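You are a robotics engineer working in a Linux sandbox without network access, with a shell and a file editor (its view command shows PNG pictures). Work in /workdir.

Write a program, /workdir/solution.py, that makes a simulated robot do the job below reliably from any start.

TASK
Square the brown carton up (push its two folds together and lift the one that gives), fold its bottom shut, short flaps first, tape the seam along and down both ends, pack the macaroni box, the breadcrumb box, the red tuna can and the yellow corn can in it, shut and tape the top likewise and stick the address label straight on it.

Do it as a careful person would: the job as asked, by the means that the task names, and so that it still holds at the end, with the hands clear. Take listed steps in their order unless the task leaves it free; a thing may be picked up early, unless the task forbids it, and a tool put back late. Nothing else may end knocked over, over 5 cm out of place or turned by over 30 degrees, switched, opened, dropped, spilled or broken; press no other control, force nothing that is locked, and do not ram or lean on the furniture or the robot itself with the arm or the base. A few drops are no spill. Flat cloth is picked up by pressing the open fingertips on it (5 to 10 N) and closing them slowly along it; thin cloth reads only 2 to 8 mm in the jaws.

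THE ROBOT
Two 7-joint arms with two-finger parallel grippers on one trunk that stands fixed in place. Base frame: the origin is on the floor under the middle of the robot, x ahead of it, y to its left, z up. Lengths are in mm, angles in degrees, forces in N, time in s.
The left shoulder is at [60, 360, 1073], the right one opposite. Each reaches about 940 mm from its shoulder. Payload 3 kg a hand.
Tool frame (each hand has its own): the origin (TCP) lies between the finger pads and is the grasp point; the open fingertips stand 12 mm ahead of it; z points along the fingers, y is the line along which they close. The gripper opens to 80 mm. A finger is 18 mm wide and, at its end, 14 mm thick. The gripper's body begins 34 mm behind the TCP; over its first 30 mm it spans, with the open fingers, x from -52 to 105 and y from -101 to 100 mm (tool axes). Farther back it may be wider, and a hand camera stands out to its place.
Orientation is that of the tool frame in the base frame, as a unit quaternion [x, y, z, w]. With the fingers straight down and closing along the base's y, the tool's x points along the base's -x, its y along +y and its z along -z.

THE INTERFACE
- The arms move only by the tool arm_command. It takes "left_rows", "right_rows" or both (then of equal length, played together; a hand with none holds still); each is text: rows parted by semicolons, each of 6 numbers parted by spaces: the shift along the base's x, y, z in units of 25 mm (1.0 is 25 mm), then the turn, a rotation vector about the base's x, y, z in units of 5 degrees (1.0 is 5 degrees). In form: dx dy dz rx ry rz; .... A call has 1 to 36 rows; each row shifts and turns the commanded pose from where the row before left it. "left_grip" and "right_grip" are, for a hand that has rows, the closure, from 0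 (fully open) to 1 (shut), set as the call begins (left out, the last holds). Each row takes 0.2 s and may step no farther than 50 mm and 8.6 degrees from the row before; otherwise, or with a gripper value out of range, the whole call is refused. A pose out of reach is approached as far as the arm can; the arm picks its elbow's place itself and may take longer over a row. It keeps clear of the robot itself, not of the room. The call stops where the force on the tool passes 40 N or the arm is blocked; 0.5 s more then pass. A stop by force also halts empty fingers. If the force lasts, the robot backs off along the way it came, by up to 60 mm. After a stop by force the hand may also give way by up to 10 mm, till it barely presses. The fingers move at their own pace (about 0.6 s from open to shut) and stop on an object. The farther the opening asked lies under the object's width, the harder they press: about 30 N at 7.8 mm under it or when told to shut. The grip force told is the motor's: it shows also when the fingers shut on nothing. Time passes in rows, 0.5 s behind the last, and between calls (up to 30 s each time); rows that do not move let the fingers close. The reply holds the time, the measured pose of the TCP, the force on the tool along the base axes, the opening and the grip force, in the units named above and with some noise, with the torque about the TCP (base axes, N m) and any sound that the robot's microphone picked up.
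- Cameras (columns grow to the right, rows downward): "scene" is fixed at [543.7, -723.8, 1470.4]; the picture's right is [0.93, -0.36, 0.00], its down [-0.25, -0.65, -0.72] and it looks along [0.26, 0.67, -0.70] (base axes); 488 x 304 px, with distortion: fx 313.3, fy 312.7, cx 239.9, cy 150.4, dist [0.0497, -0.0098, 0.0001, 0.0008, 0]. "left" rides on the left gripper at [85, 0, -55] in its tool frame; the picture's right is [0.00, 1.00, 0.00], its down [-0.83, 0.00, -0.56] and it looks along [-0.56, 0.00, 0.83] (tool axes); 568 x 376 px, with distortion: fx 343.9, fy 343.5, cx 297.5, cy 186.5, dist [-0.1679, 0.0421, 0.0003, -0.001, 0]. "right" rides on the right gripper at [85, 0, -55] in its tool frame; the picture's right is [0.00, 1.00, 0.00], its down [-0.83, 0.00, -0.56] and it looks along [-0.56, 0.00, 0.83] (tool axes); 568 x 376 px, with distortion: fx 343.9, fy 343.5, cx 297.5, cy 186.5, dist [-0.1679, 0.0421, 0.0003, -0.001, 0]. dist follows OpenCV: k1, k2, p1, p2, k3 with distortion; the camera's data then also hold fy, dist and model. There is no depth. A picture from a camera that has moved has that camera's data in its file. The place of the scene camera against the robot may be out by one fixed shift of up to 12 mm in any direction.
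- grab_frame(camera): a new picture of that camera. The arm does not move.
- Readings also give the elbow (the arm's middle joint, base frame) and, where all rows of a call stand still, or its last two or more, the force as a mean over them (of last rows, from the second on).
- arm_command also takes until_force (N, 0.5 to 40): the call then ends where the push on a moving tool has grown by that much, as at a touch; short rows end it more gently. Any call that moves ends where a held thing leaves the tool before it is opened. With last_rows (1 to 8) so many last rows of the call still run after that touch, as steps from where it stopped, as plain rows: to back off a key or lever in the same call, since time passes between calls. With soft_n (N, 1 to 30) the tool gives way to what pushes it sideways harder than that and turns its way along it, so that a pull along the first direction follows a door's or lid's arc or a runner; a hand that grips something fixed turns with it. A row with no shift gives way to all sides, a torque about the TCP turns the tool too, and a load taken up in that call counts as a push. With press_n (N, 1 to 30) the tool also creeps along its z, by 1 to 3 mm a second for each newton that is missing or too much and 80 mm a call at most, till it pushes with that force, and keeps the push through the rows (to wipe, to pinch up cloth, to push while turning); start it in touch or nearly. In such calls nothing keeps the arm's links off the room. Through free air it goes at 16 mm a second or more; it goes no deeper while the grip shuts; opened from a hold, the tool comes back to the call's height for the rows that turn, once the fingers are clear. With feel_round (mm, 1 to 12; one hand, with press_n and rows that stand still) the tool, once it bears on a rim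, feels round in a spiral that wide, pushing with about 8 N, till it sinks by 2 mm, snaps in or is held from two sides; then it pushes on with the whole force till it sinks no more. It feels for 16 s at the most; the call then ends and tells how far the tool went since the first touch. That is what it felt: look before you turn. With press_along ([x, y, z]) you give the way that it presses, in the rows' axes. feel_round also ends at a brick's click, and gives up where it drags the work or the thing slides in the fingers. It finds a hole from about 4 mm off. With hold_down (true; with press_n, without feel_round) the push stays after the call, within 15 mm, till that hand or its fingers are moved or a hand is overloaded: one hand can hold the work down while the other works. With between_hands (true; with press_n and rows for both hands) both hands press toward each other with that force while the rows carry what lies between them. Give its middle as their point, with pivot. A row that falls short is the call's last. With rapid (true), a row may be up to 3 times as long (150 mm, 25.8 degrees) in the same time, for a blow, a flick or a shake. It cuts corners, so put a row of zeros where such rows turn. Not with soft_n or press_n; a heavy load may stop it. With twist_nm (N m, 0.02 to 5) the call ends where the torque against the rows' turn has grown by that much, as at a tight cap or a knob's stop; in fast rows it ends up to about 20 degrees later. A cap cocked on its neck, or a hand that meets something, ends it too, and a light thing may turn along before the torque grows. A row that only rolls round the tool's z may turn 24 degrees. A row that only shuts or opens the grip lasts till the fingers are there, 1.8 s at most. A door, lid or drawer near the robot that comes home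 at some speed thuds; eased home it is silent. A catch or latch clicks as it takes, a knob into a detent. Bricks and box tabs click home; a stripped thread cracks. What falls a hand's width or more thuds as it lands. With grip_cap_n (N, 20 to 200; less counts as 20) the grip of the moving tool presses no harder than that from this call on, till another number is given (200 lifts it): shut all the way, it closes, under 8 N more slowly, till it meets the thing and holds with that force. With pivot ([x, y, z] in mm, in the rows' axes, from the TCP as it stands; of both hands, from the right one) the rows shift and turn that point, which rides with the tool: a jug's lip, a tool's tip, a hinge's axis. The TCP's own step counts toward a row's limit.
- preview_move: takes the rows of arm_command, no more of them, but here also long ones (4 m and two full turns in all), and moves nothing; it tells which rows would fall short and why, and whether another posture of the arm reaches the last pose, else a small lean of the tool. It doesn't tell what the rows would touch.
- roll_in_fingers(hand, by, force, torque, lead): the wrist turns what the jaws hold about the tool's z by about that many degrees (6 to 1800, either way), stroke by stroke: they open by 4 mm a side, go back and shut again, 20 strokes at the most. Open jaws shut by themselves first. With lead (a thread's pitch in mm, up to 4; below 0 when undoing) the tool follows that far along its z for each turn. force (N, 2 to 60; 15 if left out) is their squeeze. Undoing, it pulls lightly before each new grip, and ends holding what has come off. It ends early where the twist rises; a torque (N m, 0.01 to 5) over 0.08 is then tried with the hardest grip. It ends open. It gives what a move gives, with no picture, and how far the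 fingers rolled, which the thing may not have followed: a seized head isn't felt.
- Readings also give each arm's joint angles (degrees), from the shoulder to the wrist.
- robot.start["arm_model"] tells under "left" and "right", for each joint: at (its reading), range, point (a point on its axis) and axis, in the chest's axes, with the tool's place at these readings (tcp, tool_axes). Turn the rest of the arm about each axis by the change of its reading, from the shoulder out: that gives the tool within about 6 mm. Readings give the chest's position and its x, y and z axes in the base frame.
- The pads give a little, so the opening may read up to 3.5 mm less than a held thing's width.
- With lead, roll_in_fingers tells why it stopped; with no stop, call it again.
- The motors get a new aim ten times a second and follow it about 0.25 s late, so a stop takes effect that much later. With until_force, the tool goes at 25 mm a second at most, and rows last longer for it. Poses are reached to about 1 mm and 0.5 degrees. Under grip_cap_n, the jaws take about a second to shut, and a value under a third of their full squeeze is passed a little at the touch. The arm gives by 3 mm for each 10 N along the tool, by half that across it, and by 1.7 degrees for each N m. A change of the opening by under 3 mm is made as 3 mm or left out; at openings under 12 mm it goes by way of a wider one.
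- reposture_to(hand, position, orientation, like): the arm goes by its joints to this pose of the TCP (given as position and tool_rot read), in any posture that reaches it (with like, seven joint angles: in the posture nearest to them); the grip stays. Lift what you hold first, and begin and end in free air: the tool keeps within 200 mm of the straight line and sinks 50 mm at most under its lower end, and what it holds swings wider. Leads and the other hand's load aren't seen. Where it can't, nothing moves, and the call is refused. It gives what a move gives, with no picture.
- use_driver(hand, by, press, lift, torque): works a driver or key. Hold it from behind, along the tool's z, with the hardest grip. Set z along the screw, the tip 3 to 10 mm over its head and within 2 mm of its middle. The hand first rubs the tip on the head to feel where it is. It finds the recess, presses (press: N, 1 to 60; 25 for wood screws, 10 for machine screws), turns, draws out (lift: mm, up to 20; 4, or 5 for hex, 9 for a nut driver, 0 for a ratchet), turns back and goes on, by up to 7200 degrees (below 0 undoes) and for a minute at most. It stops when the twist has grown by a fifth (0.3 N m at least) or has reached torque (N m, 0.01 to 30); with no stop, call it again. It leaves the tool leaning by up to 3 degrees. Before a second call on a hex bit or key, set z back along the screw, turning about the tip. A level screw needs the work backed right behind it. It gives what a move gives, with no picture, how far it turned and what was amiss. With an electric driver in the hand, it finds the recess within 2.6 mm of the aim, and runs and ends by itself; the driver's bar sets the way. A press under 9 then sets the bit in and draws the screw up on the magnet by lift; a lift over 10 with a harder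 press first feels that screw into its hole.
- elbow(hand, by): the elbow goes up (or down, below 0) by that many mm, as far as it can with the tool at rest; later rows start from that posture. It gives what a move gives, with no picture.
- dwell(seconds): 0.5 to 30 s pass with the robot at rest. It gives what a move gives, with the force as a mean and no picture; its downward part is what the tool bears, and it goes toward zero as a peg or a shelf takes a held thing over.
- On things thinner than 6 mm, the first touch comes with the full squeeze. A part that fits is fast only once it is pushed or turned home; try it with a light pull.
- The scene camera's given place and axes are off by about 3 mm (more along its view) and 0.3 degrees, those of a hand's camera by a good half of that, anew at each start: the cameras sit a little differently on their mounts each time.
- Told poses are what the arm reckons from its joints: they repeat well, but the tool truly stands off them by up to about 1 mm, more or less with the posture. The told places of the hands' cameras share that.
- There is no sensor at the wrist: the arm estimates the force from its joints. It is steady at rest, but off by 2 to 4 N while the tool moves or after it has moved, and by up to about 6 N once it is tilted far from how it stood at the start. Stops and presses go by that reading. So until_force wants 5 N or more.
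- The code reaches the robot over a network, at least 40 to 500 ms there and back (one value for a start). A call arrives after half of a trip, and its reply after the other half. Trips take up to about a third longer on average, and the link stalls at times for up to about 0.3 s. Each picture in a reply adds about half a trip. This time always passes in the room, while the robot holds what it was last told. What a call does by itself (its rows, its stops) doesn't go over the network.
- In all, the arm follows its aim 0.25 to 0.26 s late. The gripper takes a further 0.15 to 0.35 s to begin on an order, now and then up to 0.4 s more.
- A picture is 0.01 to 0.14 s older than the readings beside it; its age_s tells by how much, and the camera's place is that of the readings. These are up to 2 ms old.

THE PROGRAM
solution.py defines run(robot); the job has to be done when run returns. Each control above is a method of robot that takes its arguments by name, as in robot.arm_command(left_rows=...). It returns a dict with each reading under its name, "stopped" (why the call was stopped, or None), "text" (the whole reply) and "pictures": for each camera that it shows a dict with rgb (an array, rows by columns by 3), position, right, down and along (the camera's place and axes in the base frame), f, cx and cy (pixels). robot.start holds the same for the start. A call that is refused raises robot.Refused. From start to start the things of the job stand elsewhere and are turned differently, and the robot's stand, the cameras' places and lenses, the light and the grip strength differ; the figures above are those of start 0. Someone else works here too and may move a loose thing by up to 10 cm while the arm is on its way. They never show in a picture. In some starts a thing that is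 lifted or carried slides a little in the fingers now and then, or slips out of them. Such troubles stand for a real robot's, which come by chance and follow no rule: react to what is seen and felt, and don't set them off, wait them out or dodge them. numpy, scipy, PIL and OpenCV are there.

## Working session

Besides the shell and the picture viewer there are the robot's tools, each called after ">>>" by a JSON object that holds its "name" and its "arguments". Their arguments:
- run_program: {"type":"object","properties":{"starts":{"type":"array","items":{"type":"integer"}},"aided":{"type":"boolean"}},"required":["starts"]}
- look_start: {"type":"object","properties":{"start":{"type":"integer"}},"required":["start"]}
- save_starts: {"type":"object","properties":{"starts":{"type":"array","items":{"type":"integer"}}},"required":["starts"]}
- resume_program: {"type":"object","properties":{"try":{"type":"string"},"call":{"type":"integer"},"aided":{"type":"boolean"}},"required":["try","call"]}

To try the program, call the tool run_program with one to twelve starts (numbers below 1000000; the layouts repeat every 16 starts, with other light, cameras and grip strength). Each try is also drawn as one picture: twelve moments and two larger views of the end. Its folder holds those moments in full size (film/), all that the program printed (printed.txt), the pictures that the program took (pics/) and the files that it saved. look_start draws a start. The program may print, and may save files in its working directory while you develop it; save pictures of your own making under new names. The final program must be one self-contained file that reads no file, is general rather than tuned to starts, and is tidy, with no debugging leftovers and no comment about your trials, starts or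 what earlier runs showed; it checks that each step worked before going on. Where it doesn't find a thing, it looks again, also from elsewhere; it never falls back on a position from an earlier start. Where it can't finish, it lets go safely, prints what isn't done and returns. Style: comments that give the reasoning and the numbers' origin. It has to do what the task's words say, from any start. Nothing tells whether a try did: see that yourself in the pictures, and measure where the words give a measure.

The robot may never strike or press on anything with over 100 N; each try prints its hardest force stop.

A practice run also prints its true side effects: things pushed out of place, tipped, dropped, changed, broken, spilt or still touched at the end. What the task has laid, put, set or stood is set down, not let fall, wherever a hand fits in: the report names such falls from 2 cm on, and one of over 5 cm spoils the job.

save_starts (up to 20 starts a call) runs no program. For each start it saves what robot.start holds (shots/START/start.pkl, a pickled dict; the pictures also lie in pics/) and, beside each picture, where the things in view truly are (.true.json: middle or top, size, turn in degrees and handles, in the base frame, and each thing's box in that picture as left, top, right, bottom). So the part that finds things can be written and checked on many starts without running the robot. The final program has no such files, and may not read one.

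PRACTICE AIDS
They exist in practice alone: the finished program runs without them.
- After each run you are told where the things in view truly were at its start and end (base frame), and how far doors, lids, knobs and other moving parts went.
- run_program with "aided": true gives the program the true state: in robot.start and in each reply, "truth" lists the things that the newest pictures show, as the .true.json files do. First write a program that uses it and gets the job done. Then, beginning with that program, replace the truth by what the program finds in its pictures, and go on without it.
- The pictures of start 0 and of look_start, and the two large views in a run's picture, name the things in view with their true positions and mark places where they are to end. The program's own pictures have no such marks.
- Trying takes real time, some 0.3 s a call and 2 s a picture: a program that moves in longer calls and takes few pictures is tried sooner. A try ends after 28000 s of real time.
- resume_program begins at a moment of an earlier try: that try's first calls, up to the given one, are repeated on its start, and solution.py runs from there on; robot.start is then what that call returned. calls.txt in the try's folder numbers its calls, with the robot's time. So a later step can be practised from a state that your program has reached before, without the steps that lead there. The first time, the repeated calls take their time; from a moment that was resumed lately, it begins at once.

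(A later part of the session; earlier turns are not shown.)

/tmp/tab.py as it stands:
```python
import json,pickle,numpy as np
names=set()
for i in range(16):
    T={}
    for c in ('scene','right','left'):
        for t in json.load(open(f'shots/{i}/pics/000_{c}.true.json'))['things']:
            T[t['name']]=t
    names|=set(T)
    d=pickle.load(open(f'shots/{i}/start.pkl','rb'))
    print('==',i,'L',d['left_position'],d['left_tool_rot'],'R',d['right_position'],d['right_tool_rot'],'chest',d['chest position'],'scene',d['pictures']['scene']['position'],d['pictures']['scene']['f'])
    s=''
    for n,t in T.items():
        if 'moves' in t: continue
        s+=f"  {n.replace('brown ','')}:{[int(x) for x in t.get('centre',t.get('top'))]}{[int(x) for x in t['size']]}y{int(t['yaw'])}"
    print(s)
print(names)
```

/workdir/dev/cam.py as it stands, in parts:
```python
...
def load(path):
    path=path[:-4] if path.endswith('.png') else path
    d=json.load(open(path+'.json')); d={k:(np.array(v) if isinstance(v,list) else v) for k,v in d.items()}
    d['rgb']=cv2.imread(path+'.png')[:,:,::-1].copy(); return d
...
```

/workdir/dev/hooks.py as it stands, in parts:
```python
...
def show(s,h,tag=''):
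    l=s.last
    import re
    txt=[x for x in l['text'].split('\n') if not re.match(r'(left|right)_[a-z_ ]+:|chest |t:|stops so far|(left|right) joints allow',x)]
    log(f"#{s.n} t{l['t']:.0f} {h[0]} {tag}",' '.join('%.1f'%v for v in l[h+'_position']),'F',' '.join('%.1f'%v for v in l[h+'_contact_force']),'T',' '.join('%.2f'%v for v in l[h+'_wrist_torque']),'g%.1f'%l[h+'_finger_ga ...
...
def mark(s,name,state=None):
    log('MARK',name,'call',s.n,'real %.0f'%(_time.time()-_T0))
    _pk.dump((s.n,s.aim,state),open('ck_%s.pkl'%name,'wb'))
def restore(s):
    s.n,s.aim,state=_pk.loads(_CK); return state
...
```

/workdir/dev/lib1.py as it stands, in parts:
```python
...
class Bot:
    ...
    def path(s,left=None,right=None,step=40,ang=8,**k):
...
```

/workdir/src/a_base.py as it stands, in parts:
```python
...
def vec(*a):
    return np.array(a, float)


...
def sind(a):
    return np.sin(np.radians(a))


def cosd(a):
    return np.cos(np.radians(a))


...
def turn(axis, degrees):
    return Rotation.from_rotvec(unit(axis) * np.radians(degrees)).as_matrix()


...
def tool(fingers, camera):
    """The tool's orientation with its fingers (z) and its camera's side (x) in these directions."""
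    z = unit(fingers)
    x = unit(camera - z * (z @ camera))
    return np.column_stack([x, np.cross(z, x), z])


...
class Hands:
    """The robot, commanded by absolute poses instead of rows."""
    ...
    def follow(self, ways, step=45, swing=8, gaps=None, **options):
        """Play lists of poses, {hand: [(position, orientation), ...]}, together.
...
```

```bash
cd /workdir; cat dev/hooks.py; cat dev/b; for f in f2 f3 f4 f5; do echo "#### $f"; cat dev/$f.py; done
```

```text
import pickle as _pk, time as _time
np.set_printoptions(precision=1, suppress=True, linewidth=220)
_log=open('log.txt','w'); _T0=_time.time()
def log(*a): print(*a,file=_log,flush=True)
Hands.n=0; Hands.quiet=False
_call=Hands.call
def _c(s,name,**k):
    r=_call(s,name,**k); s.n+=1
    if name=='grab_frame': log(f'#{s.n} pic {k["camera"]}')
    elif name!='arm_command' and 'left_position' in r and 'hand' in k: show(s,k['hand'],name)
    return r
Hands.call=_c
def show(s,h,tag=''):
    l=s.last
    import re
    txt=[x for x in l['text'].split('\n') if not re.match(r'(left|right)_[a-z_ ]+:|chest |t:|stops so far|(left|right) joints allow',x)]
    log(f"#{s.n} t{l['t']:.0f} {h[0]} {tag}",' '.join('%.1f'%v for v in l[h+'_position']),'F',' '.join('%.1f'%v for v in l[h+'_contact_force']),'T',' '.join('%.2f'%v for v in l[h+'_wrist_torque']),'g%.1f'%l[h+'_finger_gap'],'q',' '.join('%d'%x for x in l[h+'_joint angles']),' | '.join(txt).replace('the force on the tool changed by as much as was asked; the commanded pose now lies on the row\'s line, as far along as the tool got','UF')[:400])
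_f=Hands.follow
def _fo(s,ways,**k):
    r=_f(s,ways,**k)
    for h,w in ways.items():
        p,rot=s.pose(h); show(s,h,'e%.1f/%.1f'%(np.linalg.norm(p-w[-1][0]),np.linalg.norm(turn_between(rot,w[-1][1]))))
    return r
Hands.follow=_fo
def truth(s,*keys):
    o=[]
    for t in s.last.get('truth',[]):
        n=t['name']
        if any(k in n for k in keys or ['']) and 'inside' not in n:
            n=n.replace('brown carton ','').replace(' flap','').replace('bottom','b').replace(' top',' t').replace(' wall',' W')
            o.append(f"{n} {t['now']:.0f}" + (f"@{[int(x) for x in t['centre']]}" if ' W' in n else '') if 'now' in t else f"{n} {[int(x) for x in t['centre']]} y{t['yaw']:.0f} t{t['tilt']}")
    if o: log('   TRUTH','; '.join(sorted(o)))
def pic(s,cam,*keys):
    p=s.look(cam); truth(s,*(keys or ['carton'])); return p
def mark(s,name,state=None):
    log('MARK',name,'call',s.n,'real %.0f'%(_time.time()-_T0))
    _pk.dump((s.n,s.aim,state),open('ck_%s.pkl'%name,'wb'))
def restore(s):
    s.n,s.aim,state=_pk.loads(_CK); return state
def tv(s,name):
    for t in s.last.get('truth',[]):
        if t['name']=='brown carton '+name or t['name']==name: return t
#!/usr/bin/env python3
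"""b exp.py [run mark]: build solution.py from src/*.py (not z_main) + hooks + experiment"""
import sys,glob,pickle
s=''.join(open(f).read()+'\n\n' for f in sorted(glob.glob('/workdir/src/[a-y]*.py')))+open('/workdir/dev/hooks.py').read()
if len(sys.argv)>2:
    d=glob.glob('/workdir/runs/%03d_*'%int(sys.argv[2]))[0]; ck=open(d+'/ck_%s.pkl'%sys.argv[3],'rb').read()
    s+='\n_CK=%r\n_MARK=%r\n'%(ck,sys.argv[3])
    for l in open(d+'/log.txt'):
        if l.startswith('MARK '+sys.argv[3]+' '): print(d.split('/')[-1],l.strip())
else: s+='\n_CK=None\n_MARK=None\n'
s+=open('/workdir/dev/'+sys.argv[1]).read()
compile(s,'solution.py','exec'); open('/workdir/solution.py','w').write(s)
#### f2
def tip_pose(p,rot,inward):
    s=np.sign(rot[:,0]@inward)
    return p-12*rot[:,2]-9*s*rot[:,0],rot
DOWN=tool(-Z,-X)
def run(robot):
    b=Hands(robot)
    yA=-15; x=723
    RR=tool(-Z,Y); RL=tool(-Z,Y)
    b.follow({R:[(vec(x,-200,790),DOWN)],L:[(vec(600,50,950),RL)]})
    b.move(R,vec(x,-200,760),until_force=6)
    b.shift(R,-Z*5)
    b.shift(R,-X*45,step=15)
    b.shift(R,Z*100); pic(b,R,'carton')
    x=678; yC=yA-370
    RL=turn(X,-1.5)@RL
    pl=tip_pose(vec(x,yA+7,750.6+0.5),RL,-Y)[0]; pr=tip_pose(vec(x,yC-7,759),RR,Y)[0]
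    b.follow({L:[(pl+Z*60,RL),(pl+Z*4,RL)],R:[(pr+Z*60,RR),(pr+Z*4,RR)]},gaps={L:48,R:48})
    b.follow({L:[(pl,RL),(pl-Y*21,RL)],R:[(pr,RR),(pr+Y*21,RR)]},step=4)
    def C(t,pre=0): return pr+Y*(7+pre+150*(1-cosd(t)))+Z*150*(sind(t)-sind(2)),RR
    def arc(ts):
        W={L:[],R:[]}
        for t in ts:
            pre=np.interp(t,[8,25,40],[14,3,0])
            W[L].append((pl-Y*(7+pre),RL)); W[R].append(C(t,pre))
        b.follow(W,step=10)
    arc(range(4,25,2)); arc(range(27,62,3)); pic(b,R,'wall')
    b.call('dwell',seconds=3)
    b.follow({R:[C(t,-7) for t in range(54,10,-6)]})
    b.follow({L:[(pl+Z*100,RL)]}); pic(b,L,'wall')
    mark(b,'ajar')
    rot=turn(Y,-60)@DOWN
    tip=vec(x-126,yA-150,753.5)
    def low(p): return p-12*rot[:,2]-9*rot[:,0],rot
    b.follow({L:[low(tip+vec(-40,0,120)),low(tip+vec(-30,0,4))]},gaps={L:60}); pic(b,L,'wall')
    b.follow({L:[low(tip+vec(14,0,3))]},step=10)
    b.follow({L:[low(tip+vec(14,0,-6))]},step=3); pic(b,L,'carton')
    mark(b,'pinned')
    def C2(t):
        # finger's face against the fold, then its tip on the wall
        p=C(min(t,90))[0]
        if t>90: p=p+135*vec(0,-cosd(t),sind(t)-1)
        return p,RR
    for top,hold in ((90,0),(120,0),(120,5),(140,0)):
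        b.follow({R:[C2(t) for t in range(18 if top==90 else top-70,top+1,4)]+[C2(top)]},step=15); pic(b,R,'wall')
        if hold: b.call('dwell',seconds=hold)
        b.follow({R:[(C2(t)[0]-Y*5,RR) for t in range(top,top-70,-8)]}); pic(b,R,'wall')
    b.call('dwell',seconds=10); pic(b,L,'carton'); pic(b,'scene')
#### f3
def tip_pose(p,rot,inward):
    s=np.sign(rot[:,0]@inward)
    return p-12*rot[:,2]-9*s*rot[:,0],rot
DOWN=tool(-Z,-X)
SIDE={L:1,R:-1}
def side_tool(h,pitch): return tool(vec(0,-SIDE[h]*cosd(pitch),-sind(pitch)),Z)
def run(robot):
    b=Hands(robot); restore(b)
    yA=-15; x=678; yC=yA-370; RR=tool(-Z,Y)
    pr=tip_pose(vec(x,yC-7,759),RR,Y)[0]
    def C(t,pre=0): return pr+Y*(7+pre+150*(1-cosd(t)))+Z*150*(sind(t)-sind(2)),RR
    def C2(t):
        p=C(min(t,90))[0]
        if t>90: p=p+135*vec(0,-cosd(t),sind(t)-1)
        return p,RR
    b.follow({R:[C2(t) for t in range(18,139,6)]},step=20); pic(b,R,'wall')
    b.call('dwell',seconds=10)
    b.follow({R:[(C2(t)[0]-Y*5,RR) for t in range(138,70,-8)]}); pic(b,R,'wall')
    b.shift(L,Z*8); b.shift(L,-X*50)
    c=vec(681,-126,828.3); off=vec(-12,0,38); a0=38
    def grasp(h,c,a,out):
        T=turn(Y,a); rot=turn(Y,-a0)@side_tool(h,22)
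        p=tip_pose(off+Y*SIDE[h]*(113.5+out),rot,-Y*SIDE[h])[0]
        return c+T@p,T@rot
    b.follow({L:[(vec(480,-100,950),DOWN)],R:[(vec(660,-330,980),DOWN)]})
    b.follow({h:[(grasp(h,c,0,40)[0]+Z*100,grasp(h,c,0,40)[1]),grasp(h,c,0,15)] for h in (L,R)},gaps={L:36,R:36})
    mark(b,'square')
    b.follow({h:[grasp(h,c,0,-4)] for h in (L,R)},step=5)
    def cen(a,lift): return vec(np.interp(a,[0,90],[681,650]),-126,750+lift+126.5*sind(a)+78.3*cosd(a))
    b.follow({h:[grasp(h,cen(a,15),a,-4) for a in range(0,91,6)] for h in (L,R)},step=20); pic(b,'scene','carton')
    b.follow({h:[grasp(h,cen(90,0),90,-4)] for h in (L,R)},step=5)
    b.follow({h:[grasp(h,cen(90,0),90,30)] for h in (L,R)},step=10); pic(b,'scene','carton'); pic(b,L,'carton')
    mark(b,'up')
#### f4
DOWN=tool(-Z,-X)
SIDE={L:1,R:-1}
def side_tool(h,pitch): return tool(vec(0,-SIDE[h]*cosd(pitch),-sind(pitch)),Z)
def run(robot):
    b=Hands(robot); restore(b)
    c=vec(650,-126,923.5)
    def P(h,u,w,p):
        rot=side_tool(h,p)
        return c+vec(0,SIDE[h]*(110-u),w)-12*rot[:,2]+9*rot[:,0],rot
    def go(pts,**k): b.follow({h:[P(h,*q) for q in pts] for h in (L,R)},**k)
    go([(-40,0,22),(-15,45,22)],gaps={L:50,R:50})
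    go([(-4,45,22),(12,44,22),(24,38,22),(26,20,25)],step=8); pic(b,'scene','bottom')
    go([(24,4,28)],step=5); pic(b,'scene','bottom')
    go([(21,-9,32),(19,-12,35)],step=4); pic(b,'scene','bottom'); pic(b,L,'bottom')
    mark(b,'held')
    for t in (3,10,30):
        b.call('dwell',seconds=t)
        go([(20,30,30)],step=15); pic(b,'scene','bottom')
        go([(21,-9,32),(19,-12,35)],step=8); pic(b,'scene','bottom')
    go([(17,-17,40)],step=8); pic(b,'scene','bottom'); b.call('dwell',seconds=10)
    go([(20,30,30),(-20,50,30)],step=15); pic(b,'scene','carton')
    mark(b,'short')
#### f5
DOWN=tool(-Z,-X)
SIDE={L:1,R:-1}
def side_tool(h,pitch): return tool(vec(0,-SIDE[h]*cosd(pitch),-sind(pitch)),Z)
def run(robot):
    b=Hands(robot); restore(b)
    c=vec(650,-127.5,980); c1=vec(668,-127.5,980)
    b.follow({L:[(vec(600,120,1050),side_tool(L,40))],R:[(vec(600,-300,1060),side_tool(R,60))]})
    def G(a): return c+(c1-c)*a/90-heading(a)*77,turn(Z,a)@tool(-Z,Y)
    b.follow({R:[(G(0)[0]+Z*60,G(0)[1]),G(0)]},gaps={R:30}); b.grip(R,0)
    b.follow({R:[G(a) for a in range(0,91,6)]}); pic(b,'scene','carton')
    b.grip(R,30); b.shift(R,Z*60)
    c=vec(668,-127.5,927)
    def P(h,u,w,p):
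        rot=side_tool(h,p)
        return c+vec(0,SIDE[h]*(75-u),w)-12*rot[:,2]+9*rot[:,0],rot
    def go(pts,**k): b.follow({h:[P(h,*q) for q in pts] for h in (L,R)},**k)
    go([(-50,110,22),(-15,50,22)],gaps={L:60,R:60})
    mark(b,'radial')
    go([(-4,50,22),(8,49,22)],step=6); pic(b,'scene','bottom')
    go([(20,45,22)],step=6); pic(b,'scene','bottom')
    go([(30,35,22),(34,15,24)],step=8); pic(b,'scene','bottom')
    go([(34,-2,24)],step=6); pic(b,'scene','bottom'); b.call('dwell',seconds=5)
    go([(30,40,22),(-20,70,22)],step=15); pic(b,'scene','carton')
    mark(b,'long')
    rot=turn(Y,-35)@DOWN
    def H(w): return c+vec(-85,0,w)-12*rot[:,2]-9*rot[:,0],rot
    b.follow({R:[(vec(640,-400,1000),side_tool(R,50))],L:[(vec(560,-20,1080),DOWN)]},gaps={L:80})
    b.follow({L:[H(70),H(25)]})
    b.follow({L:[H(-2)]},step=8); pic(b,'scene','bottom'); pic(b,L,'bottom')
    mark(b,'hold')
```

```bash
cd /workdir; for f in f7 f8; do echo "#### $f"; cat dev/$f.py; done; cat dev/cam.py; cat dev/mont.py; cat /tmp/ik.py
```

```text
#### f7
DOWN=tool(-Z,-X)
SIDE={L:1,R:-1}
def side_tool(h,pitch): return tool(vec(0,-SIDE[h]*cosd(pitch),-sind(pitch)),Z)
def run(robot):
    b=Hands(robot); restore(b)
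    c=vec(670,-128,927)
    def P(h,u,w,p,x=0):
        rot=side_tool(h,p)
        return c+vec(x,SIDE[h]*(75-u),w)-12*rot[:,2]+9*rot[:,0],rot
    def F(h,u,w):   # fingertip's outer edge, camera outward
        rot=turn(X,-SIDE[h]*8)@tool(-Z,Y*SIDE[h])
        return c+vec(0,SIDE[h]*(75-u),w)-12*rot[:,2]-9*rot[:,0],rot
    b.follow({h:[P(h,-60,150,45)] for h in (L,R)},gaps={L:50,R:50})
    b.follow({h:[(F(h,-60,150)[0],turn(X,-SIDE[h]*8)@DOWN),F(h,-20,130),F(h,8,95),F(h,8,58)] for h in (L,R)})
    for a in (10,20,40,65):
        b.follow({h:[F(h,-58*sind(a),58*cosd(a))] for h in (L,R)},step=8); pic(b,'scene','bottom')
    b.call('dwell',seconds=3)
    b.follow({h:[F(h,-20,70),F(h,-30,130)] for h in (L,R)}); pic(b,'scene','carton')
    mark(b,'flared')
    b.follow({h:[(F(h,-100,140)[0],turn(X,-SIDE[h]*8)@DOWN),P(h,-100,100,10)] for h in (L,R)})
    b.follow({L:[P(L,-70,35,10)],R:[P(R,-70,-25,10),P(R,-4.5,-25,10)]})
    for a in (-15,0,12):
        b.follow({L:[P(L,58*sind(a)-3.5,58*cosd(a),10)]},step=8); b.call('dwell',seconds=3); pic(b,'scene','bottom'); show(b,R)
        b.follow({L:[P(L,-55,42,10)]}); pic(b,'scene','carton')
    mark(b,'unflared')
#### f8
DOWN=tool(-Z,-X)
SIDE={L:1,R:-1}
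def side_tool(h,pitch): return tool(vec(0,-SIDE[h]*cosd(pitch),-sind(pitch)),Z)
def run(robot):
    b=Hands(robot); restore(b)
    c=vec(670,-123,927)
    def P(h,u,w,p,x=0):
        rot=side_tool(h,p)
        return c+vec(x,SIDE[h]*(75-u),w)-12*rot[:,2]+9*rot[:,0],rot
    def A(w,s=-3): return P(R,75+s,w,55,4)
    rb=turn(Y,-55)@DOWN
    def B(l,w): return c+vec(-93,l,w)-12*rb[:,2]-9*rb[:,0],rb
    def T(a,pre,back=0): r=75-pre-back; return B(75+1.75*cosd(a)-r*sind(a),r*cosd(a)+3.5*sind(a))
    b.follow({R:[P(R,-80,-25,10),P(R,-80,130,30),A(130)],L:[P(L,-80,130,30),(B(100,130)[0],DOWN),B(77,100)]},gaps={L:0,R:80})
    b.follow({R:[A(45)],L:[T(0,-5)]})
    b.follow({R:[A(-1)],L:[T(0,7)]},step=10); pic(b,'scene','carton')
    b.follow({L:[T(a,np.interp(a,[15,40],[7,3])) for a in range(4,25,4)]},step=6); pic(b,'scene','carton')
    b.follow({L:[T(a,np.interp(a,[15,40],[7,3])) for a in range(28,53,4)]},step=6); pic(b,'scene','carton')
    b.follow({R:[A(40,-12),A(120,-22)]},step=20)
    b.follow({L:[T(65,3,6),T(80,3,14),B(22,-4)]},step=8); pic(b,'scene','carton')
    b.follow({R:[P(R,-90,130,30,-40),P(R,-65,42,14,-40)]},gaps={R:40})
    b.follow({R:[P(R,-40,50,14,-40),P(R,-5,58,14,-40),P(R,16,50,18,-40),P(R,30,27,22,-40),P(R,34,12,22,-40),P(R,34,-2,22,-40)]},step=8); pic(b,'scene','carton')
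    b.call('dwell',seconds=3)
    b.follow({R:[P(R,30,30,22,-40),P(R,-20,70,22,-40)],L:[B(28,35),B(28,70)]},step=15); pic(b,'scene','carton')
    mark(b,'long')
    rot=turn(Y,-40)@DOWN
    def H(w): return c+vec(-85,0,w)-12*rot[:,2]-9*rot[:,0],rot
    b.follow({R:[(vec(640,-400,1000),side_tool(R,50))],L:[H(70)]},gaps={L:80})
    b.follow({L:[H(30)]})
    b.follow({L:[H(-6)]},step=8); pic(b,'scene','carton')
    mark(b,'hold')
    gx=heading(10); Hd=vec(658,-530,779)+gx*48; rg=tool(-Z,-gx)
    b.follow({R:[(Hd+Z*150,rg),(Hd,rg)]},gaps={R:60}); b.grip(R,0)
    b.move(R,Hd+Z*200,rg,step=25)
    def gun(x,z,beta):
        rot=tool(Y,vec(-cosd(beta),0,sind(beta))); return c+vec(x,0,z)-rot@vec(-188,-34,0),rot
    b.follow({R:[(vec(660,-400,1100),rg),gun(100,60,70),gun(140,40,80),gun(140,-60,86)]})
    mark(b,'gun')
    b.follow({R:[gun(115,-60,86)]},until_force=6,step=3); pic(b,R,'carton')
    p,rot=b.pose(R); x=(p+rot@vec(-188,-34,0)-c)[0]; log('roller x',x)
    b.follow({R:[gun(x-5,-60,86)]},step=3); show(b,L)
    b.follow({R:[gun(x-5,-30,86)]},step=6); show(b,L)
    b.follow({R:[gun(x-5,0,86)]},step=6); show(b,L)
    b.follow({R:[gun(x-12+8*cosd(a),2+8*sind(a),86) for a in (30,60,90)]},step=6); show(b,L)
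    b.follow({R:[gun(60,10,80)]},step=8); show(b,L)
    b.follow({R:[gun(0,10,75)]},step=8); show(b,L); pic(b,'scene','carton'); pic(b,R)
    mark(b,'half')
import numpy as np, cv2, json
np.set_printoptions(precision=1,suppress=True,linewidth=200)
def load(path):
    path=path[:-4] if path.endswith('.png') else path
    d=json.load(open(path+'.json')); d={k:(np.array(v) if isinstance(v,list) else v) for k,v in d.items()}
    d['rgb']=cv2.imread(path+'.png')[:,:,::-1].copy(); return d
def project(c,P):
    P=np.asarray(P,float)-c['position']; z=P@c['along']; x=P@c['right']/z; y=P@c['down']/z
    k1,k2,p1,p2,k3=c['dist']; r=x*x+y*y; g=1+k1*r+k2*r*r+k3*r**3
    u=(x*g+2*p1*x*y+p2*(r+2*x*x))*c['f']+c['cx']; v=(y*g+p1*(r+2*y*y)+2*p2*x*y)*c['fy']+c['cy']
    bad=(z<=1)|(r>1.6)
    return np.stack([np.where(bad,-1e4,u),np.where(bad,-1e4,v)],-1)
def ray(c,uv):
    K=np.array([[c['f'],0,c['cx']],[0,c['fy'],c['cy']],[0,0,1]])
    n=cv2.undistortPointsIter(np.array(uv,float).reshape(-1,1,2),K,np.array(c['dist'],float),None,None,(3,30,1e-8)).reshape(-1,2)
    return n[:,:1]*c['right']+n[:,1:]*c['down']+c['along']
def onz(c,uv,z):
    d=ray(c,uv); return c['position']+d*((z-c['position'][2])/d[:,2:])
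def ortho(c,o,ex,ey,xr,yr,s=2,grid=20):
    xs=np.arange(xr[0],xr[1],1/s); ys=np.arange(yr[1],yr[0],-1/s)
    P=np.array(o,float)+xs[None,:,None]*np.array(ex)+ys[:,None,None]*np.array(ey)
    uv=project(c,P).astype(np.float32)
    im=cv2.remap(np.ascontiguousarray(c['rgb'][:,:,::-1]),uv[...,0],uv[...,1],cv2.INTER_CUBIC)
    if grid:
        o2=im.copy()
        for x in range(int(np.ceil(xr[0]/grid))*grid,int(xr[1]),grid):
            X=int((x-xr[0])*s); cv2.line(o2,(X,0),(X,im.shape[0]),(255,255,255),1); cv2.putText(im,str(x),(X+1,10),0,0.35,(0,255,255),1)
        for y in range(int(np.ceil(yr[0]/grid))*grid,int(yr[1]),grid):
            Y=int((yr[1]-y)*s); cv2.line(o2,(0,Y),(im.shape[1],Y),(255,255,255),1); cv2.putText(im,str(y),(0,Y-1),0,0.35,(0,255,255),1)
        im=cv2.addWeighted(im,0.75,o2,0.25,0)
    return im
#!/usr/bin/env python3
"""mont.py out cols scale files... (file may have :x0,y0,x1,y1 crop and :r rotate180)"""
import sys,cv2,numpy as np,os
out=sys.argv[1]; cols=int(sys.argv[2]); sc=float(sys.argv[3]); ims=[]
for a in sys.argv[4:]:
    parts=a.split(':'); im=cv2.imread(parts[0])
    for p in parts[1:]:
        if p=='r': im=im[::-1,::-1].copy()
        else:
            x0,y0,x1,y1=map(int,p.split(',')); im=im[y0:y1,x0:x1]
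    im=cv2.resize(im,None,fx=sc,fy=sc,interpolation=cv2.INTER_CUBIC if sc>1 else cv2.INTER_AREA)
    cv2.putText(im,os.path.basename(parts[0])[:-4],(3,14),0,0.5,(0,255,255),1)
    ims.append(im)
H=max(i.shape[0] for i in ims); W=max(i.shape[1] for i in ims)
rows=(len(ims)+cols-1)//cols
M=np.zeros((rows*H,cols*W,3),np.uint8)
for k,im in enumerate(ims): M[k//cols*H:k//cols*H+im.shape[0],k%cols*W:k%cols*W+im.shape[1]]=im
cv2.imwrite(out,M)
import sys,pickle; sys.path.insert(0,'/workdir/src')
from a_base import *
np.set_printoptions(precision=0,suppress=True,linewidth=200)
st=pickle.load(open('/workdir/shots/11/start.pkl','rb'))
A={h:Arm(st,h) for h in (L,R)}
def sim(h,poses,q=None,n=8):
    a=A[h]; q=a.at if q is None else q; p0,r0=a.forward(q)[:2]
    for p,r in poses:
        w=turn_between(r0,r); worst=0
        for k in range(1,n+1):
            q,e=a.solve(p0+(p-p0)*k/n,Rotation.from_rotvec(np.radians(w*k/n)).as_matrix()@r0,q); worst=max(worst,e)
        print(h,p,q,'e%.0f worst %.0f'%(e,worst),'elbow',a.forward(q)[2][3]); p0,r0=p,r
    return q
if __name__=='__main__':
  for ya in (0,-25,-40):
    for y in (-125,-325):
      print(ya,y)
      r=tool(heading(ya),Y)
      sim(L,[(vec(650,-15,765),tool(-Z,Y)),(vec(500,y,850),r),(vec(540,y,752),r),(vec(600,y,900),turn(Y,45)@r),(vec(620,y,980),turn(Y,90)@r),(vec(675,y+75,980),turn(Z,-90)@turn(Y,90)@r)])
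```

View /workdir/start0/pics/000_scene.png

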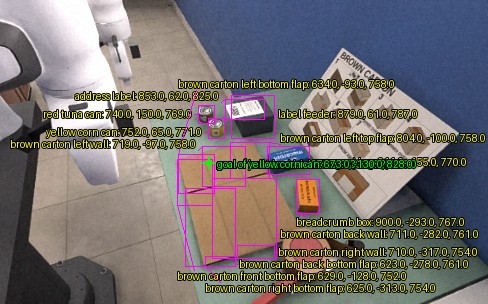

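```bash
cd /workdir; cat shots/11/pics/*scene.true.json | python3 -c "
import json,sys
d=json.load(sys.stdin)
for t in (d if isinstance(d,list) else d.get('things',d)): print(t)
"; ls runs/020_start11 runs/020_start11/pics runs/020_start11/film; cat runs/020_start11/log.txt | cut -c1-260 | tail -60; cat dev/tab.py | head -30
```

```text
{'name': 'brown carton', 'centre': [723.0, -125.0, 752.0], 'size': [220.0, 101.0, 4.0], 'yaw': -90.0, 'tilt': 0, 'foot_top_z': [750.0, 753.0]}
{'name': 'macaroni box', 'centre': [917.0, -98.0, 770.0], 'size': [110.0, 54.0, 40.0], 'yaw': 162.0, 'tilt': 0, 'foot_top_z': [750.0, 790.0], 'box': [218, 82, 235, 111]}
{'name': 'brown carton inside', 'top': [678.0, -125.0, 828.0], 'size': [208.0, 138.0], 'yaw': -90.0}
{'name': 'breadcrumb box', 'centre': [922.0, -239.0, 767.0], 'size': [90.0, 50.0, 34.0], 'yaw': 145.0, 'tilt': 0, 'foot_top_z': [750.0, 784.0], 'box': [249, 78, 269, 103]}
{'name': 'red tuna can', 'centre': [578.0, 109.0, 769.0], 'size': [55.0, 55.0, 38.0], 'yaw': 2.0, 'tilt': 0, 'foot_top_z': [750.0, 788.0], 'box': [182, 176, 197, 190]}
{'name': 'yellow corn can', 'centre': [645.0, 199.0, 771.0], 'size': [55.0, 55.0, 42.0], 'yaw': 38.0, 'tilt': 0, 'foot_top_z': [750.0, 792.0], 'box': [158, 163, 173, 177]}
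{'name': 'address label', 'centre': [848.0, 145.0, 825.0], 'size': [76.0, 114.0, 0.0], 'yaw': -90.0, 'tilt': 0, 'foot_top_z': [824.0, 826.0], 'box': [157, 102, 180, 133]}
{'name': 'brown carton back bottom flap', 'centre': [634.0, -275.0, 761.0], 'handles': [[604.0, -311.0, 761.0]], 'moves': 'turns', 'axis': [0.0, -1.0, 0.0], 'pivot': [672.0, -275.0, 761.0], 'now': 0.0, 'shut_open': [90.0, 0.0], 'box': [252, 143, 302, 168]}
{'name': 'brown carton back wall', 'centre': [723.0, -275.0, 761.0], 'moves': 'turns', 'axis': [-1.0, 0.0, 0.0], 'pivot': [723.0, -385.0, 759.0], 'now': 178.0, 'shut_open': [90.0, 0.0], 'box': [247, 119, 302, 151]}
{'name': 'brown carton front bottom flap', 'centre': [634.0, -125.0, 752.0], 'handles': [[604.0, -90.0, 752.0]], 'moves': 'turns', 'axis': [0.0, 1.0, 0.0], 'pivot': [672.0, -125.0, 752.0], 'now': 0.0, 'shut_open': [90.0, 0.0], 'box': [219, 151, 255, 173]}
{'name': 'brown carton left bottom flap', 'centre': [638.0, -90.0, 758.0], 'handles': [[608.0, -114.0, 759.0]], 'moves': 'turns', 'axis': [0.0, -1.0, 0.03], 'pivot': [676.0, -90.0, 758.0], 'now': 0.0, 'shut_open': [90.0, 0.0], 'box': [217, 150, 253, 173]}
{'name': 'brown carton back top flap', 'centre': [812.0, -275.0, 761.0], 'handles': [[841.0, -275.0, 761.0]], 'moves': 'turns', 'axis': [0.0, 1.0, 0.0], 'pivot': [774.0, -275.0, 761.0], 'now': 0.0, 'shut_open': [90.0, 0.0], 'box': [245, 103, 297, 127]}
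{'name': 'brown carton left wall', 'centre': [723.0, -90.0, 758.0], 'moves': 'turns', 'axis': [-1.0, 0.0, 0.0], 'pivot': [723.0, -165.0, 759.0], 'now': 2.0, 'shut_open': [90.0, 0.0], 'box': [213, 128, 251, 155]}
{'name': 'red tape gun', 'centre': [747.0, -496.0, 779.0], 'size': [307.0, 125.0, 58.0], 'yaw': 10.0, 'tilt': 0, 'foot_top_z': [750.0, 808.0], 'handles': [[658.0, -530.0, 779.0]], 'box': [307, 80, 348, 154]}
{'name': 'brown carton front top flap', 'centre': [812.0, -125.0, 752.0], 'handles': [[842.0, -125.0, 752.0]], 'moves': 'turns', 'axis': [0.0, -1.0, 0.0], 'pivot': [774.0, -125.0, 752.0], 'now': 0.0, 'shut_open': [90.0, 0.0], 'box': [210, 111, 248, 128]}
{'name': 'label feeder', 'centre': [874.0, 145.0, 787.0], 'size': [120.0, 118.0, 75.0], 'yaw': -90.0, 'tilt': 0, 'foot_top_z': [750.0, 825.0], 'box': [152, 95, 188, 129]}
runs/020_start11:
calls.txt
ck_gun.pkl
ck_half.pkl
ck_hold.pkl
ck_long.pkl
film
film.png
log.txt
pics
printed.txt
solution.py

runs/020_start11/film:
00_158s.png
01_170s.png
02_190s.png
03_200s.png
04_209s.png
05_219s.png
06_222s.png
07_233s.png
08_239s.png
09_243s.png
10_270s.png
11_270s.png

runs/020_start11/pics:
131_scene.json
131_scene.png
135_scene.json
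135_scene.png
137_scene.json
137_scene.png
139_scene.json
139_scene.png
142_scene.json
142_scene.png
145_scene.json
145_scene.png
148_scene.json
148_scene.png
152_scene.json
152_scene.png
159_right.json
159_right.png
166_scene.json
166_scene.png
167_right.json
167_right.png
#103 t215 r e1.1/0.5 673.0 -125.0 1071.8 F -0.5 -0.9 0.6 T -0.15 -0.08 -0.18 g80.0 q 0 15 14 103 36 57 84 
#103 t215 l e1.9/0.3 572.7 -47.8 1040.8 F 0.4 -1.0 -1.9 T 0.01 -0.13 0.14 g0.0 q 45 10 -3 119 -84 32 111 
#104 t216 r e0.9/0.6 673.2 -125.2 987.1 F -1.7 -1.3 1.5 T -0.16 -0.26 -0.26 g80.0 q 0 21 14 107 39 49 78 
#104 t216 l e1.1/0.3 572.6 -47.3 1021.4 F -0.1 -1.2 -1.2 T -0.03 -0.26 0.25 g0.0 q 45 12 -3 119 -87 32 114 
#105 t217 r e0.7/0.6 673.6 -125.0 941.2 F 0.0 0.0 2.7 T -0.18 -0.12 -0.11 g80.0 q 1 25 15 108 40 45 74 
#105 t217 l e7.4/0.5 573.2 -48.5 1016.3 F -0.8 -0.8 13.7 T -0.05 -0.37 0.26 g0.0 q 45 13 -3 119 -88 32 116 
#106 pic scene
   TRUTH back W 92@[672, -46, 876]; back b 1; back t 0; brown carton [668, -200, 876] y0 t90; front b -35; front t -0; left W 88@[558, -122, 876]; left b 90; right W 88@[781, -123, 876]; right b 89
#107 t219 l e5.0/0.3 572.9 -77.0 1010.5 F 0.6 -1.2 6.0 T -0.09 -0.37 0.06 g0.0 q 49 16 -5 115 -85 33 114 
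#108 pic scene
   TRUTH back W 91@[672, -46, 876]; back b 24; back t 1; brown carton [668, -199, 877] y0 t90; front b -35; left W 89@[558, -122, 876]; left b 90; right W 89@[781, -123, 877]; right b 89; right t -0
#109 t221 l e2.9/0.3 573.2 -104.9 990.8 F 0.3 -0.6 3.0 T -0.05 -0.29 0.21 g0.0 q 50 21 -4 111 -84 35 116 
#110 pic scene
   TRUTH back W 92@[672, -46, 876]; back b 49; back t 1; brown carton [668, -200, 876] y0 t90; front b -35; left W 88@[558, -122, 876]; left b 90; right W 88@[782, -123, 876]; right b 89; right t -0
#111 t224 r e0.9/0.4 673.5 -144.6 1061.3 F -0.3 0.2 1.5 T -0.14 -0.04 -0.25 g80.0 q 0 15 13 104 37 58 82 
#112 t226 l e4.2/0.5 572.8 -103.5 940.6 F -0.5 -3.5 5.9 T -0.10 -0.40 0.25 g0.0 q 88 36 -49 111 -70 15 118 
#113 pic scene
   TRUTH back W 92@[672, -27, 874]; back b 90; back t 14; brown carton [666, -180, 877] y-1 t91; front b -35; left W 88@[557, -102, 875]; left b 90; left t -0; right W 88@[781, -105, 876]; right b 90
#114 t228 r e1.2/0.8 629.3 -271.5 981.0 F -2.0 0.1 2.4 T -0.42 -0.01 -0.43 g40.0 q -21 24 12 114 69 83 41 
#115 t233 r e12.0/1.0 631.0 -173.4 949.7 F -3.5 -6.0 32.0 T -0.23 -0.20 -0.33 g40.0 q -12 24 15 116 73 67 42 
#116 pic scene
   TRUTH back W 92@[672, -22, 873]; back b 90; back t 17; brown carton [666, -176, 876] y-1 t91; front b 47; left W 88@[557, -98, 875]; left b 90; left t -0; right W 88@[781, -100, 875]; right b 90
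#118 t239 r e1.2/0.3 629.1 -225.8 1009.0 F -1.8 0.0 0.4 T -0.27 0.06 -0.52 g40.0 q -16 17 13 117 68 74 47 
#118 t239 l e1.0/0.3 572.6 -95.9 1010.8 F -0.4 -0.4 -3.2 T -0.09 -0.39 0.17 g0.0 q 89 25 -49 114 -66 21 108 
#119 pic scene
   TRUTH back W 92@[668, -18, 876]; back b 53; back t 5; brown carton [665, -172, 876] y1 t90; front b 20; left W 88@[555, -98, 876]; left b 88; left t -0; right W 88@[778, -93, 876]; right b 89
MARK long call 119 real 211
#120 t241 r e0.8/0.3 639.4 -400.2 999.5 F 0.1 1.2 0.4 T -0.15 0.07 -0.21 g40.0 q -18 16 3 110 40 70 55 
#120 t241 l e0.8/0.2 584.4 -123.8 1012.0 F -1.0 -1.1 -0.9 T 0.01 -0.17 0.26 g79.7 q 72 25 -30 106 -36 27 76 
#121 t241 l e1.3/0.4 584.8 -123.7 972.9 F -2.0 -0.3 -2.0 T -0.14 -0.37 0.11 g79.7 q 72 29 -31 107 -37 23 80 
#122 t243 l e6.3/1.7 583.4 -125.6 941.7 F -5.6 -0.1 8.3 T -0.84 -0.36 -0.01 g79.8 q 72 32 -31 107 -38 18 83 
#123 pic scene
   TRUTH back W 93@[654, -77, 885]; back b 58; back t 5; brown carton [677, -228, 872] y11 t85; front b 56; left W 87@[556, -174, 878]; left b 89; left t -0; right W 87@[776, -131, 879]; right b 89
MARK hold call 123 real 220
#124 t248 r e1.1/0.2 705.3 -521.4 777.9 F 1.1 -1.2 0.5 T -0.03 0.14 -0.10 g60.0 q -17 44 3 98 -4 37 -21 
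#125 t249 r e1.3/0.2 704.6 -521.1 778.1 F 0.6 -1.5 0.6 T 0.03 0.01 -0.04 g21.8 q -17 44 3 98 -4 37 -21 
#126 t251 r e2.3/0.6 704.2 -522.0 977.0 F 0.0 -0.8 -4.6 T -0.18 0.39 -0.09 g21.8 q -18 25 4 97 -2 57 -22 
#127 t257 r e1.9/0.5 830.7 -122.9 1055.0 F -1.8 -0.6 -1.6 T -0.60 0.03 -0.61 g21.8 q -8 57 20 59 76 80 61 
MARK gun call 127 real 258
#128 t260 r e1.9/1.5 806.6 -122.6 1055.2 F 1.1 0.3 -1.3 T -0.43 -0.43 -0.62 g21.8 q -10 51 21 69 77 79 55 
#129 pic right
   TRUTH back W 93@[655, -77, 884]; back b 58; back t 5; brown carton [679, -229, 872] y11 t86; front b 56; left W 87@[557, -175, 878]; left b 90; left t -0; right b 89
roller x 120.6022696318654
#130 t260 r e1.3/1.5 806.7 -122.3 1055.9 F 0.7 0.1 -1.3 T -0.44 -0.38 -0.66 g21.8 q -10 51 21 69 77 79 56 
#130 t260 l  583.8 -124.9 940.4 F -3.5 1.3 6.6 T -0.71 -0.39 -0.14 g79.7 q 72 32 -31 107 -38 19 83 
#131 t262 r e1.9/1.2 807.1 -122.4 1085.3 F 0.3 -0.9 -1.9 T -0.49 -0.38 -0.64 g21.8 q -10 49 21 69 77 79 58 
#131 t262 l  583.7 -125.0 940.4 F -3.4 1.4 6.3 T -0.70 -0.32 -0.13 g79.7 q 72 32 -31 107 -38 19 83 
#132 t264 r e1.7/1.4 807.1 -122.3 1115.5 F 0.2 0.3 -1.1 T -0.43 -0.40 -0.63 g21.8 q -10 47 21 69 77 79 60 
#132 t264 l  583.7 -125.0 940.2 F -3.7 1.5 6.6 T -0.71 -0.37 -0.15 g79.7 q 72 32 -31 107 -38 19 83 
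#133 t265 r e0.9/0.9 799.6 -122.7 1126.1 F -0.1 0.2 0.6 T -0.36 -0.17 -0.57 g21.8 q -11 45 22 71 77 79 61 
#133 t265 l  583.7 -124.7 940.1 F -3.6 1.9 6.6 T -0.77 -0.29 -0.16 g79.8 q 72 32 -31 107 -38 19 83 
#134 t268 r e2.8/2.5 732.8 -122.0 1126.3 F 5.7 2.9 -1.0 T -0.14 -1.10 -0.63 g23.8 q -15 32 24 92 82 79 45 
#134 t268 l  580.9 -127.2 939.6 F -7.5 -1.8 3.9 T -0.45 -0.38 -0.22 g79.7 q 73 32 -32 107 -39 18 83 
#135 t270 r e3.3/3.4 656.1 -121.7 1125.1 F 10.1 4.9 -3.2 T -0.18 -1.58 -0.79 g29.0 q -19 19 25 110 87 81 33 
#135 t270 l  577.6 -130.6 942.3 F -15.0 -4.4 9.3 T -0.55 -0.27 -0.28 g80.0 q 73 32 -31 107 -39 19 83 
#136 pic scene
   TRUTH back W 88@[623, -77, 883]; back b 63; back t 4; brown carton [685, -217, 883] y22 t90; front b 51; left W 92@[551, -188, 874]; left b 89; left t -0; right b 89
#137 pic right
   TRUTH back W 88@[623, -77, 883]; back b 63; back t 4; brown carton [685, -217, 883] y22 t90; front b 51; left W 92@[551, -188, 874]; left b 89; left t -0; right b 89
MARK half call 137 real 302
import sys; sys.path.insert(0,'dev')
from cam import *
ims=[]
for s in range(16):
    c=load(f'shots/{s}/pics/000_scene.png')
    im=ortho(c,[0,0,750],[0,-1,0],[1,0,0],(-450,800),(430,1100),s=0.29,grid=0)
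    for h in ('left','right'):
        c=load(f'shots/{s}/pics/000_{h}.png'); i2=ortho(c,[0,0,750],[0,-1,0],[1,0,0],(-450,800),(430,1100),s=0.29,grid=0)
        m=(i2.sum(2)>0)&(im.sum(2)==0); im[m]=i2[m]
    for x in (500,600,700,800,900): cv2.line(im,(0,int((1100-x)*.29)),(12,int((1100-x)*.29)),(0,255,255),1)
    cv2.line(im,(0,int((1100-555)*.29)),(im.shape[1],int((1100-555)*.29)),(0,255,255),1)
    for y in (300,0,-300,-600): cv2.line(im,(int((450-y)*.29),im.shape[0]-25),(int((450-y)*.29),im.shape[0]),(0,255,255),1)
    cv2.putText(im,str(s),(3,14),0,0.5,(0,255,255),1); ims.append(im)
cv2.imwrite('/tmp/m.png',np.vstack([np.hstack(ims[i:i+4]) for i in range(0,16,4)]))
```

```bash
cd /workdir; cat > dev/g1.py <<'EOF'
DOWN=tool(-Z,-X)
SIDE={L:1,R:-1}
def side_tool(h,pitch): return tool(vec(0,-SIDE[h]*cosd(pitch),-sind(pitch)),Z)
def edge(p,rot,side): return p-12*rot[:,2]-9*side*rot[:,0],rot
def run(robot):
    b=Hands(robot); restore(b)
    c=vec(670,-123,927)
    def at(h,x,l,w): return c+vec(x,SIDE[h]*l,w)
    def face(a,r,off=3.5): return 75-r*sind(a)+off*cosd(a), r*cosd(a)+off*sind(a)
    def S(h,x,l,w,p): return edge(at(h,x,l,w),side_tool(h,p),-1)
    def push(h,x,a,r,p,off=3.5):
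        return edge(at(h,x,*face(a,r+18,off)),side_tool(h,p),1) if a<p else S(h,x,*face(a,r,off),p)
    def A(w,s=-3): return S(R,4,-s,w,55)
    rb=turn(Z,-25)@turn(Y,-50)@DOWN
    def B(l,w): return edge(at(L,-90,l,w),rb,1) if False else (at(L,-90,l,w)-12*rb[:,2]-9*np.sign(rb[2,0])*-1*rb[:,0]*-1*-1 if False else (at(L,-90,l,w)-12*rb[:,2]+9*np.sign(rb[2,0])*rb[:,0]),rb)
    def T(a,pre): return B(*face(a,75-pre,np.interp(a,[0,60],[1.75,3.5])))
    b.follow({R:[S(R,0,155,-25,10),S(R,0,155,130,30),A(130)],L:[S(L,0,155,130,30),(B(100,130)[0],turn(Z,-25)@DOWN),B(77,100)]},gaps={L:0,R:80})
    b.follow({R:[A(45)],L:[T(0,-5)]})
    b.follow({R:[A(-1)],L:[T(0,7)]},step=10)
    b.follow({L:[T(a,np.interp(a,[15,40],[7,3])) for a in range(4,53,4)]},step=6); pic(b,'scene','carton')
    b.follow({R:[A(40,-12),A(120,-22)]},step=20)
    b.follow({L:[T(a,3) for a in range(58,101,6)]},step=8); pic(b,'scene','carton')
    b.follow({L:[T(a,2) for a in range(94,45,-6)]+[T(46,-30)]},step=10)
    b.follow({R:[S(R,40,170,130,30),push(R,40,-45,52,15,15)],L:[(B(140,110)[0],turn(Z,-25)@DOWN),S(L,40,150,80,30),S(L,40,100,-20,15),S(L,40,78.5,-20,15)]},gaps={R:30,L:80}); pic(b,'scene','carton')
    mark(b,'left')
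    b.follow({R:[push(R,40,a,52,15) for a in range(-45,16,5)]},step=8); show(b,L); pic(b,'scene','carton')
    b.follow({R:[push(R,40,a,52,np.interp(a,[40,80],[15,22])) for a in range(20,101,5)]},step=8); show(b,L); pic(b,'scene','carton')
    b.follow({L:[S(L,40,110,-20,15),S(L,-80,110,75,20),S(L,-80,5,75,20)]},gaps={L:20})
    def O(a):
        l,w=face(a,75); return S(L,-80,l-11,w-4,20)
    b.follow({L:[O(a) for a in range(50,91,5)]+[O(92)]},step=8); pic(b,'scene','carton')
    b.follow({R:[S(R,40,26,30,22),S(R,40,120,80,30)]},step=20); show(b,L); pic(b,'scene','carton'); pic(b,L)
    mark(b,'hold')
EOF
python3 - <<'EOF'
import re
s=open('/workdir/dev/g1.py').read()
s=re.sub(r"    def B\(l,w\):.*\n","    def B(l,w): return edge(at(L,-90,l,w),rb,-np.sign(rb[2,0]))\n",s)
open('/workdir/dev/g1.py','w').write(s)
EOF
python3 -c "
import sys; sys.path.insert(0,'src')
from a_base import *
print(turn(Y,-55)@tool(-Z,-X))"
dev/b g1.py 19 unflared
```

```text
[[-0.57357644  0.          0.81915204]
 [ 0.          1.          0.        ]
 [-0.81915204  0.         -0.57357644]]
019_start11 MARK unflared call 102 real 80
```

>>> {"name": "resume_program", "arguments": {"try": "019_start11", "call": 102, "aided": true}}

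```text
start 11: the program ran to its end; ended at 252 s after 21 calls; force stops 0; side effects: kit carton left bottom is still touched; kit carton back bottom is still touched; kit carton front bottom is still touched; picture: runs/021_start11/film.png
truly, at the start (base frame, mm): brown carton middle [723.0, -125.0, 752.0], turned -90.0 degrees; macaroni box middle [917.0, -98.0, 770.0], turned 162.0 degrees; brown carton inside top [678.0, -125.0, 828.0], turned -90.0 degrees; breadcrumb box middle [922.0, -239.0, 767.0], turned 145.0 degrees; red tuna can middle [578.0, 109.0, 769.0], turned 2.0 degrees; yellow corn can middle [645.0, 199.0, 771.0], turned 38.0 degrees; address label middle [848.0, 145.0, 825.0], turned -90.0 degrees; brown carton back bottom flap middle [634.0, -275.0, 761.0], turned to 0.0 degrees (shut 90.0, open 0.0); brown carton back wall middle [723.0, -275.0, 761.0], turned to 178.0 degrees (shut 90.0, open 0.0); brown carton front bottom flap middle [634.0, -125.0, 752.0], turned to 0.0 degrees (shut 90.0, open 0.0); brown carton left bottom flap middle [638.0, -90.0, 758.0], turned to 0.0 degrees (shut 90.0, open 0.0); brown carton back top flap middle [812.0, -275.0, 761.0], turned to 0.0 degrees (shut 90.0, open 0.0); brown carton left wall middle [723.0, -90.0, 758.0], turned to 2.0 degrees (shut 90.0, open 0.0); red tape gun middle [747.0, -496.0, 779.0], turned 10.0 degrees; brown carton front top flap middle [812.0, -125.0, 752.0], turned to 0.0 degrees (shut 90.0, open 0.0); label feeder middle [874.0, 145.0, 787.0], turned -90.0 degrees
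truly, at the end (base frame, mm): brown carton middle [668.0, -205.0, 876.0], turned 0.0 degrees; macaroni box middle [917.0, -98.0, 770.0], turned 162.0 degrees; brown carton inside top [668.0, -128.0, 921.0], turned 0.0 degrees; breadcrumb box middle [922.0, -239.0, 767.0], turned 145.0 degrees; yellow corn can middle [645.0, 199.0, 771.0], turned 38.0 degrees; address label middle [848.0, 145.0, 825.0], turned -90.0 degrees; brown carton left bottom flap middle [595.0, -129.0, 923.0], turned to 90.0 degrees (shut 90.0, open 0.0); brown carton left wall middle [557.0, -128.0, 876.0], turned to 88.9 degrees (shut 90.0, open 0.0); brown carton front bottom flap middle [668.0, -168.0, 934.0], turned to 79.1 degrees (shut 90.0, open 0.0); brown carton back bottom flap middle [670.0, -90.0, 927.0], turned to 90.3 degrees (shut 90.0, open 0.0); brown carton back wall middle [670.0, -52.0, 876.0], turned to 91.1 degrees (shut 90.0, open 0.0); brown carton right bottom flap middle [743.0, -128.0, 923.0], turned to 90.0 degrees (shut 90.0, open 0.0); brown carton front top flap middle [668.0, -204.0, 788.0], turned to 1.6 degrees (shut 90.0, open 0.0); brown carton right wall middle [781.0, -128.0, 876.0], turned to 88.9 degrees (shut 90.0, open 0.0); brown carton right top flap middle [781.0, -129.0, 792.0], turned to -0.0 degrees (shut 90.0, open 0.0); red tape gun middle [747.0, -496.0, 779.0], turned 10.0 degrees
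truly, parts that move: brown carton back bottom flap turns from 90 (shut) to 0 (open) degrees: 0 at the start, 0 to 90.3 on the way, 90.3 at the end; brown carton back wall turns from 90 (shut) to 0 (open) degrees: 178 at the start, 91.1 to 178 on the way, 91.1 at the end; brown carton front bottom flap turns from 90 (shut) to 0 (open) degrees: 0 at the start, -34.8 to 90.3 on the way, 79.1 at the end; brown carton left bottom flap turns from 90 (shut) to 0 (open) degrees: 0 at the start, 0 to 90 on the way, 90 at the end; brown carton back top flap turns from 90 (shut) to 0 (open) degrees: 0 at the start, -0.2 to 1.9 on the way, 1 at the end; brown carton left wall turns from 90 (shut) to 0 (open) degrees: 2 at the start, 2 to 88.9 on the way, 88.9 at the end; brown carton front top flap turns from 90 (shut) to 0 (open) degrees: 0 at the start, -0.3 to 1.8 on the way, 1.6 at the end; brown carton right bottom flap turns from 90 (shut) to 0 (open) degrees: 77.1 at the start, 77.1 to 90 on the way, 90 at the end
```

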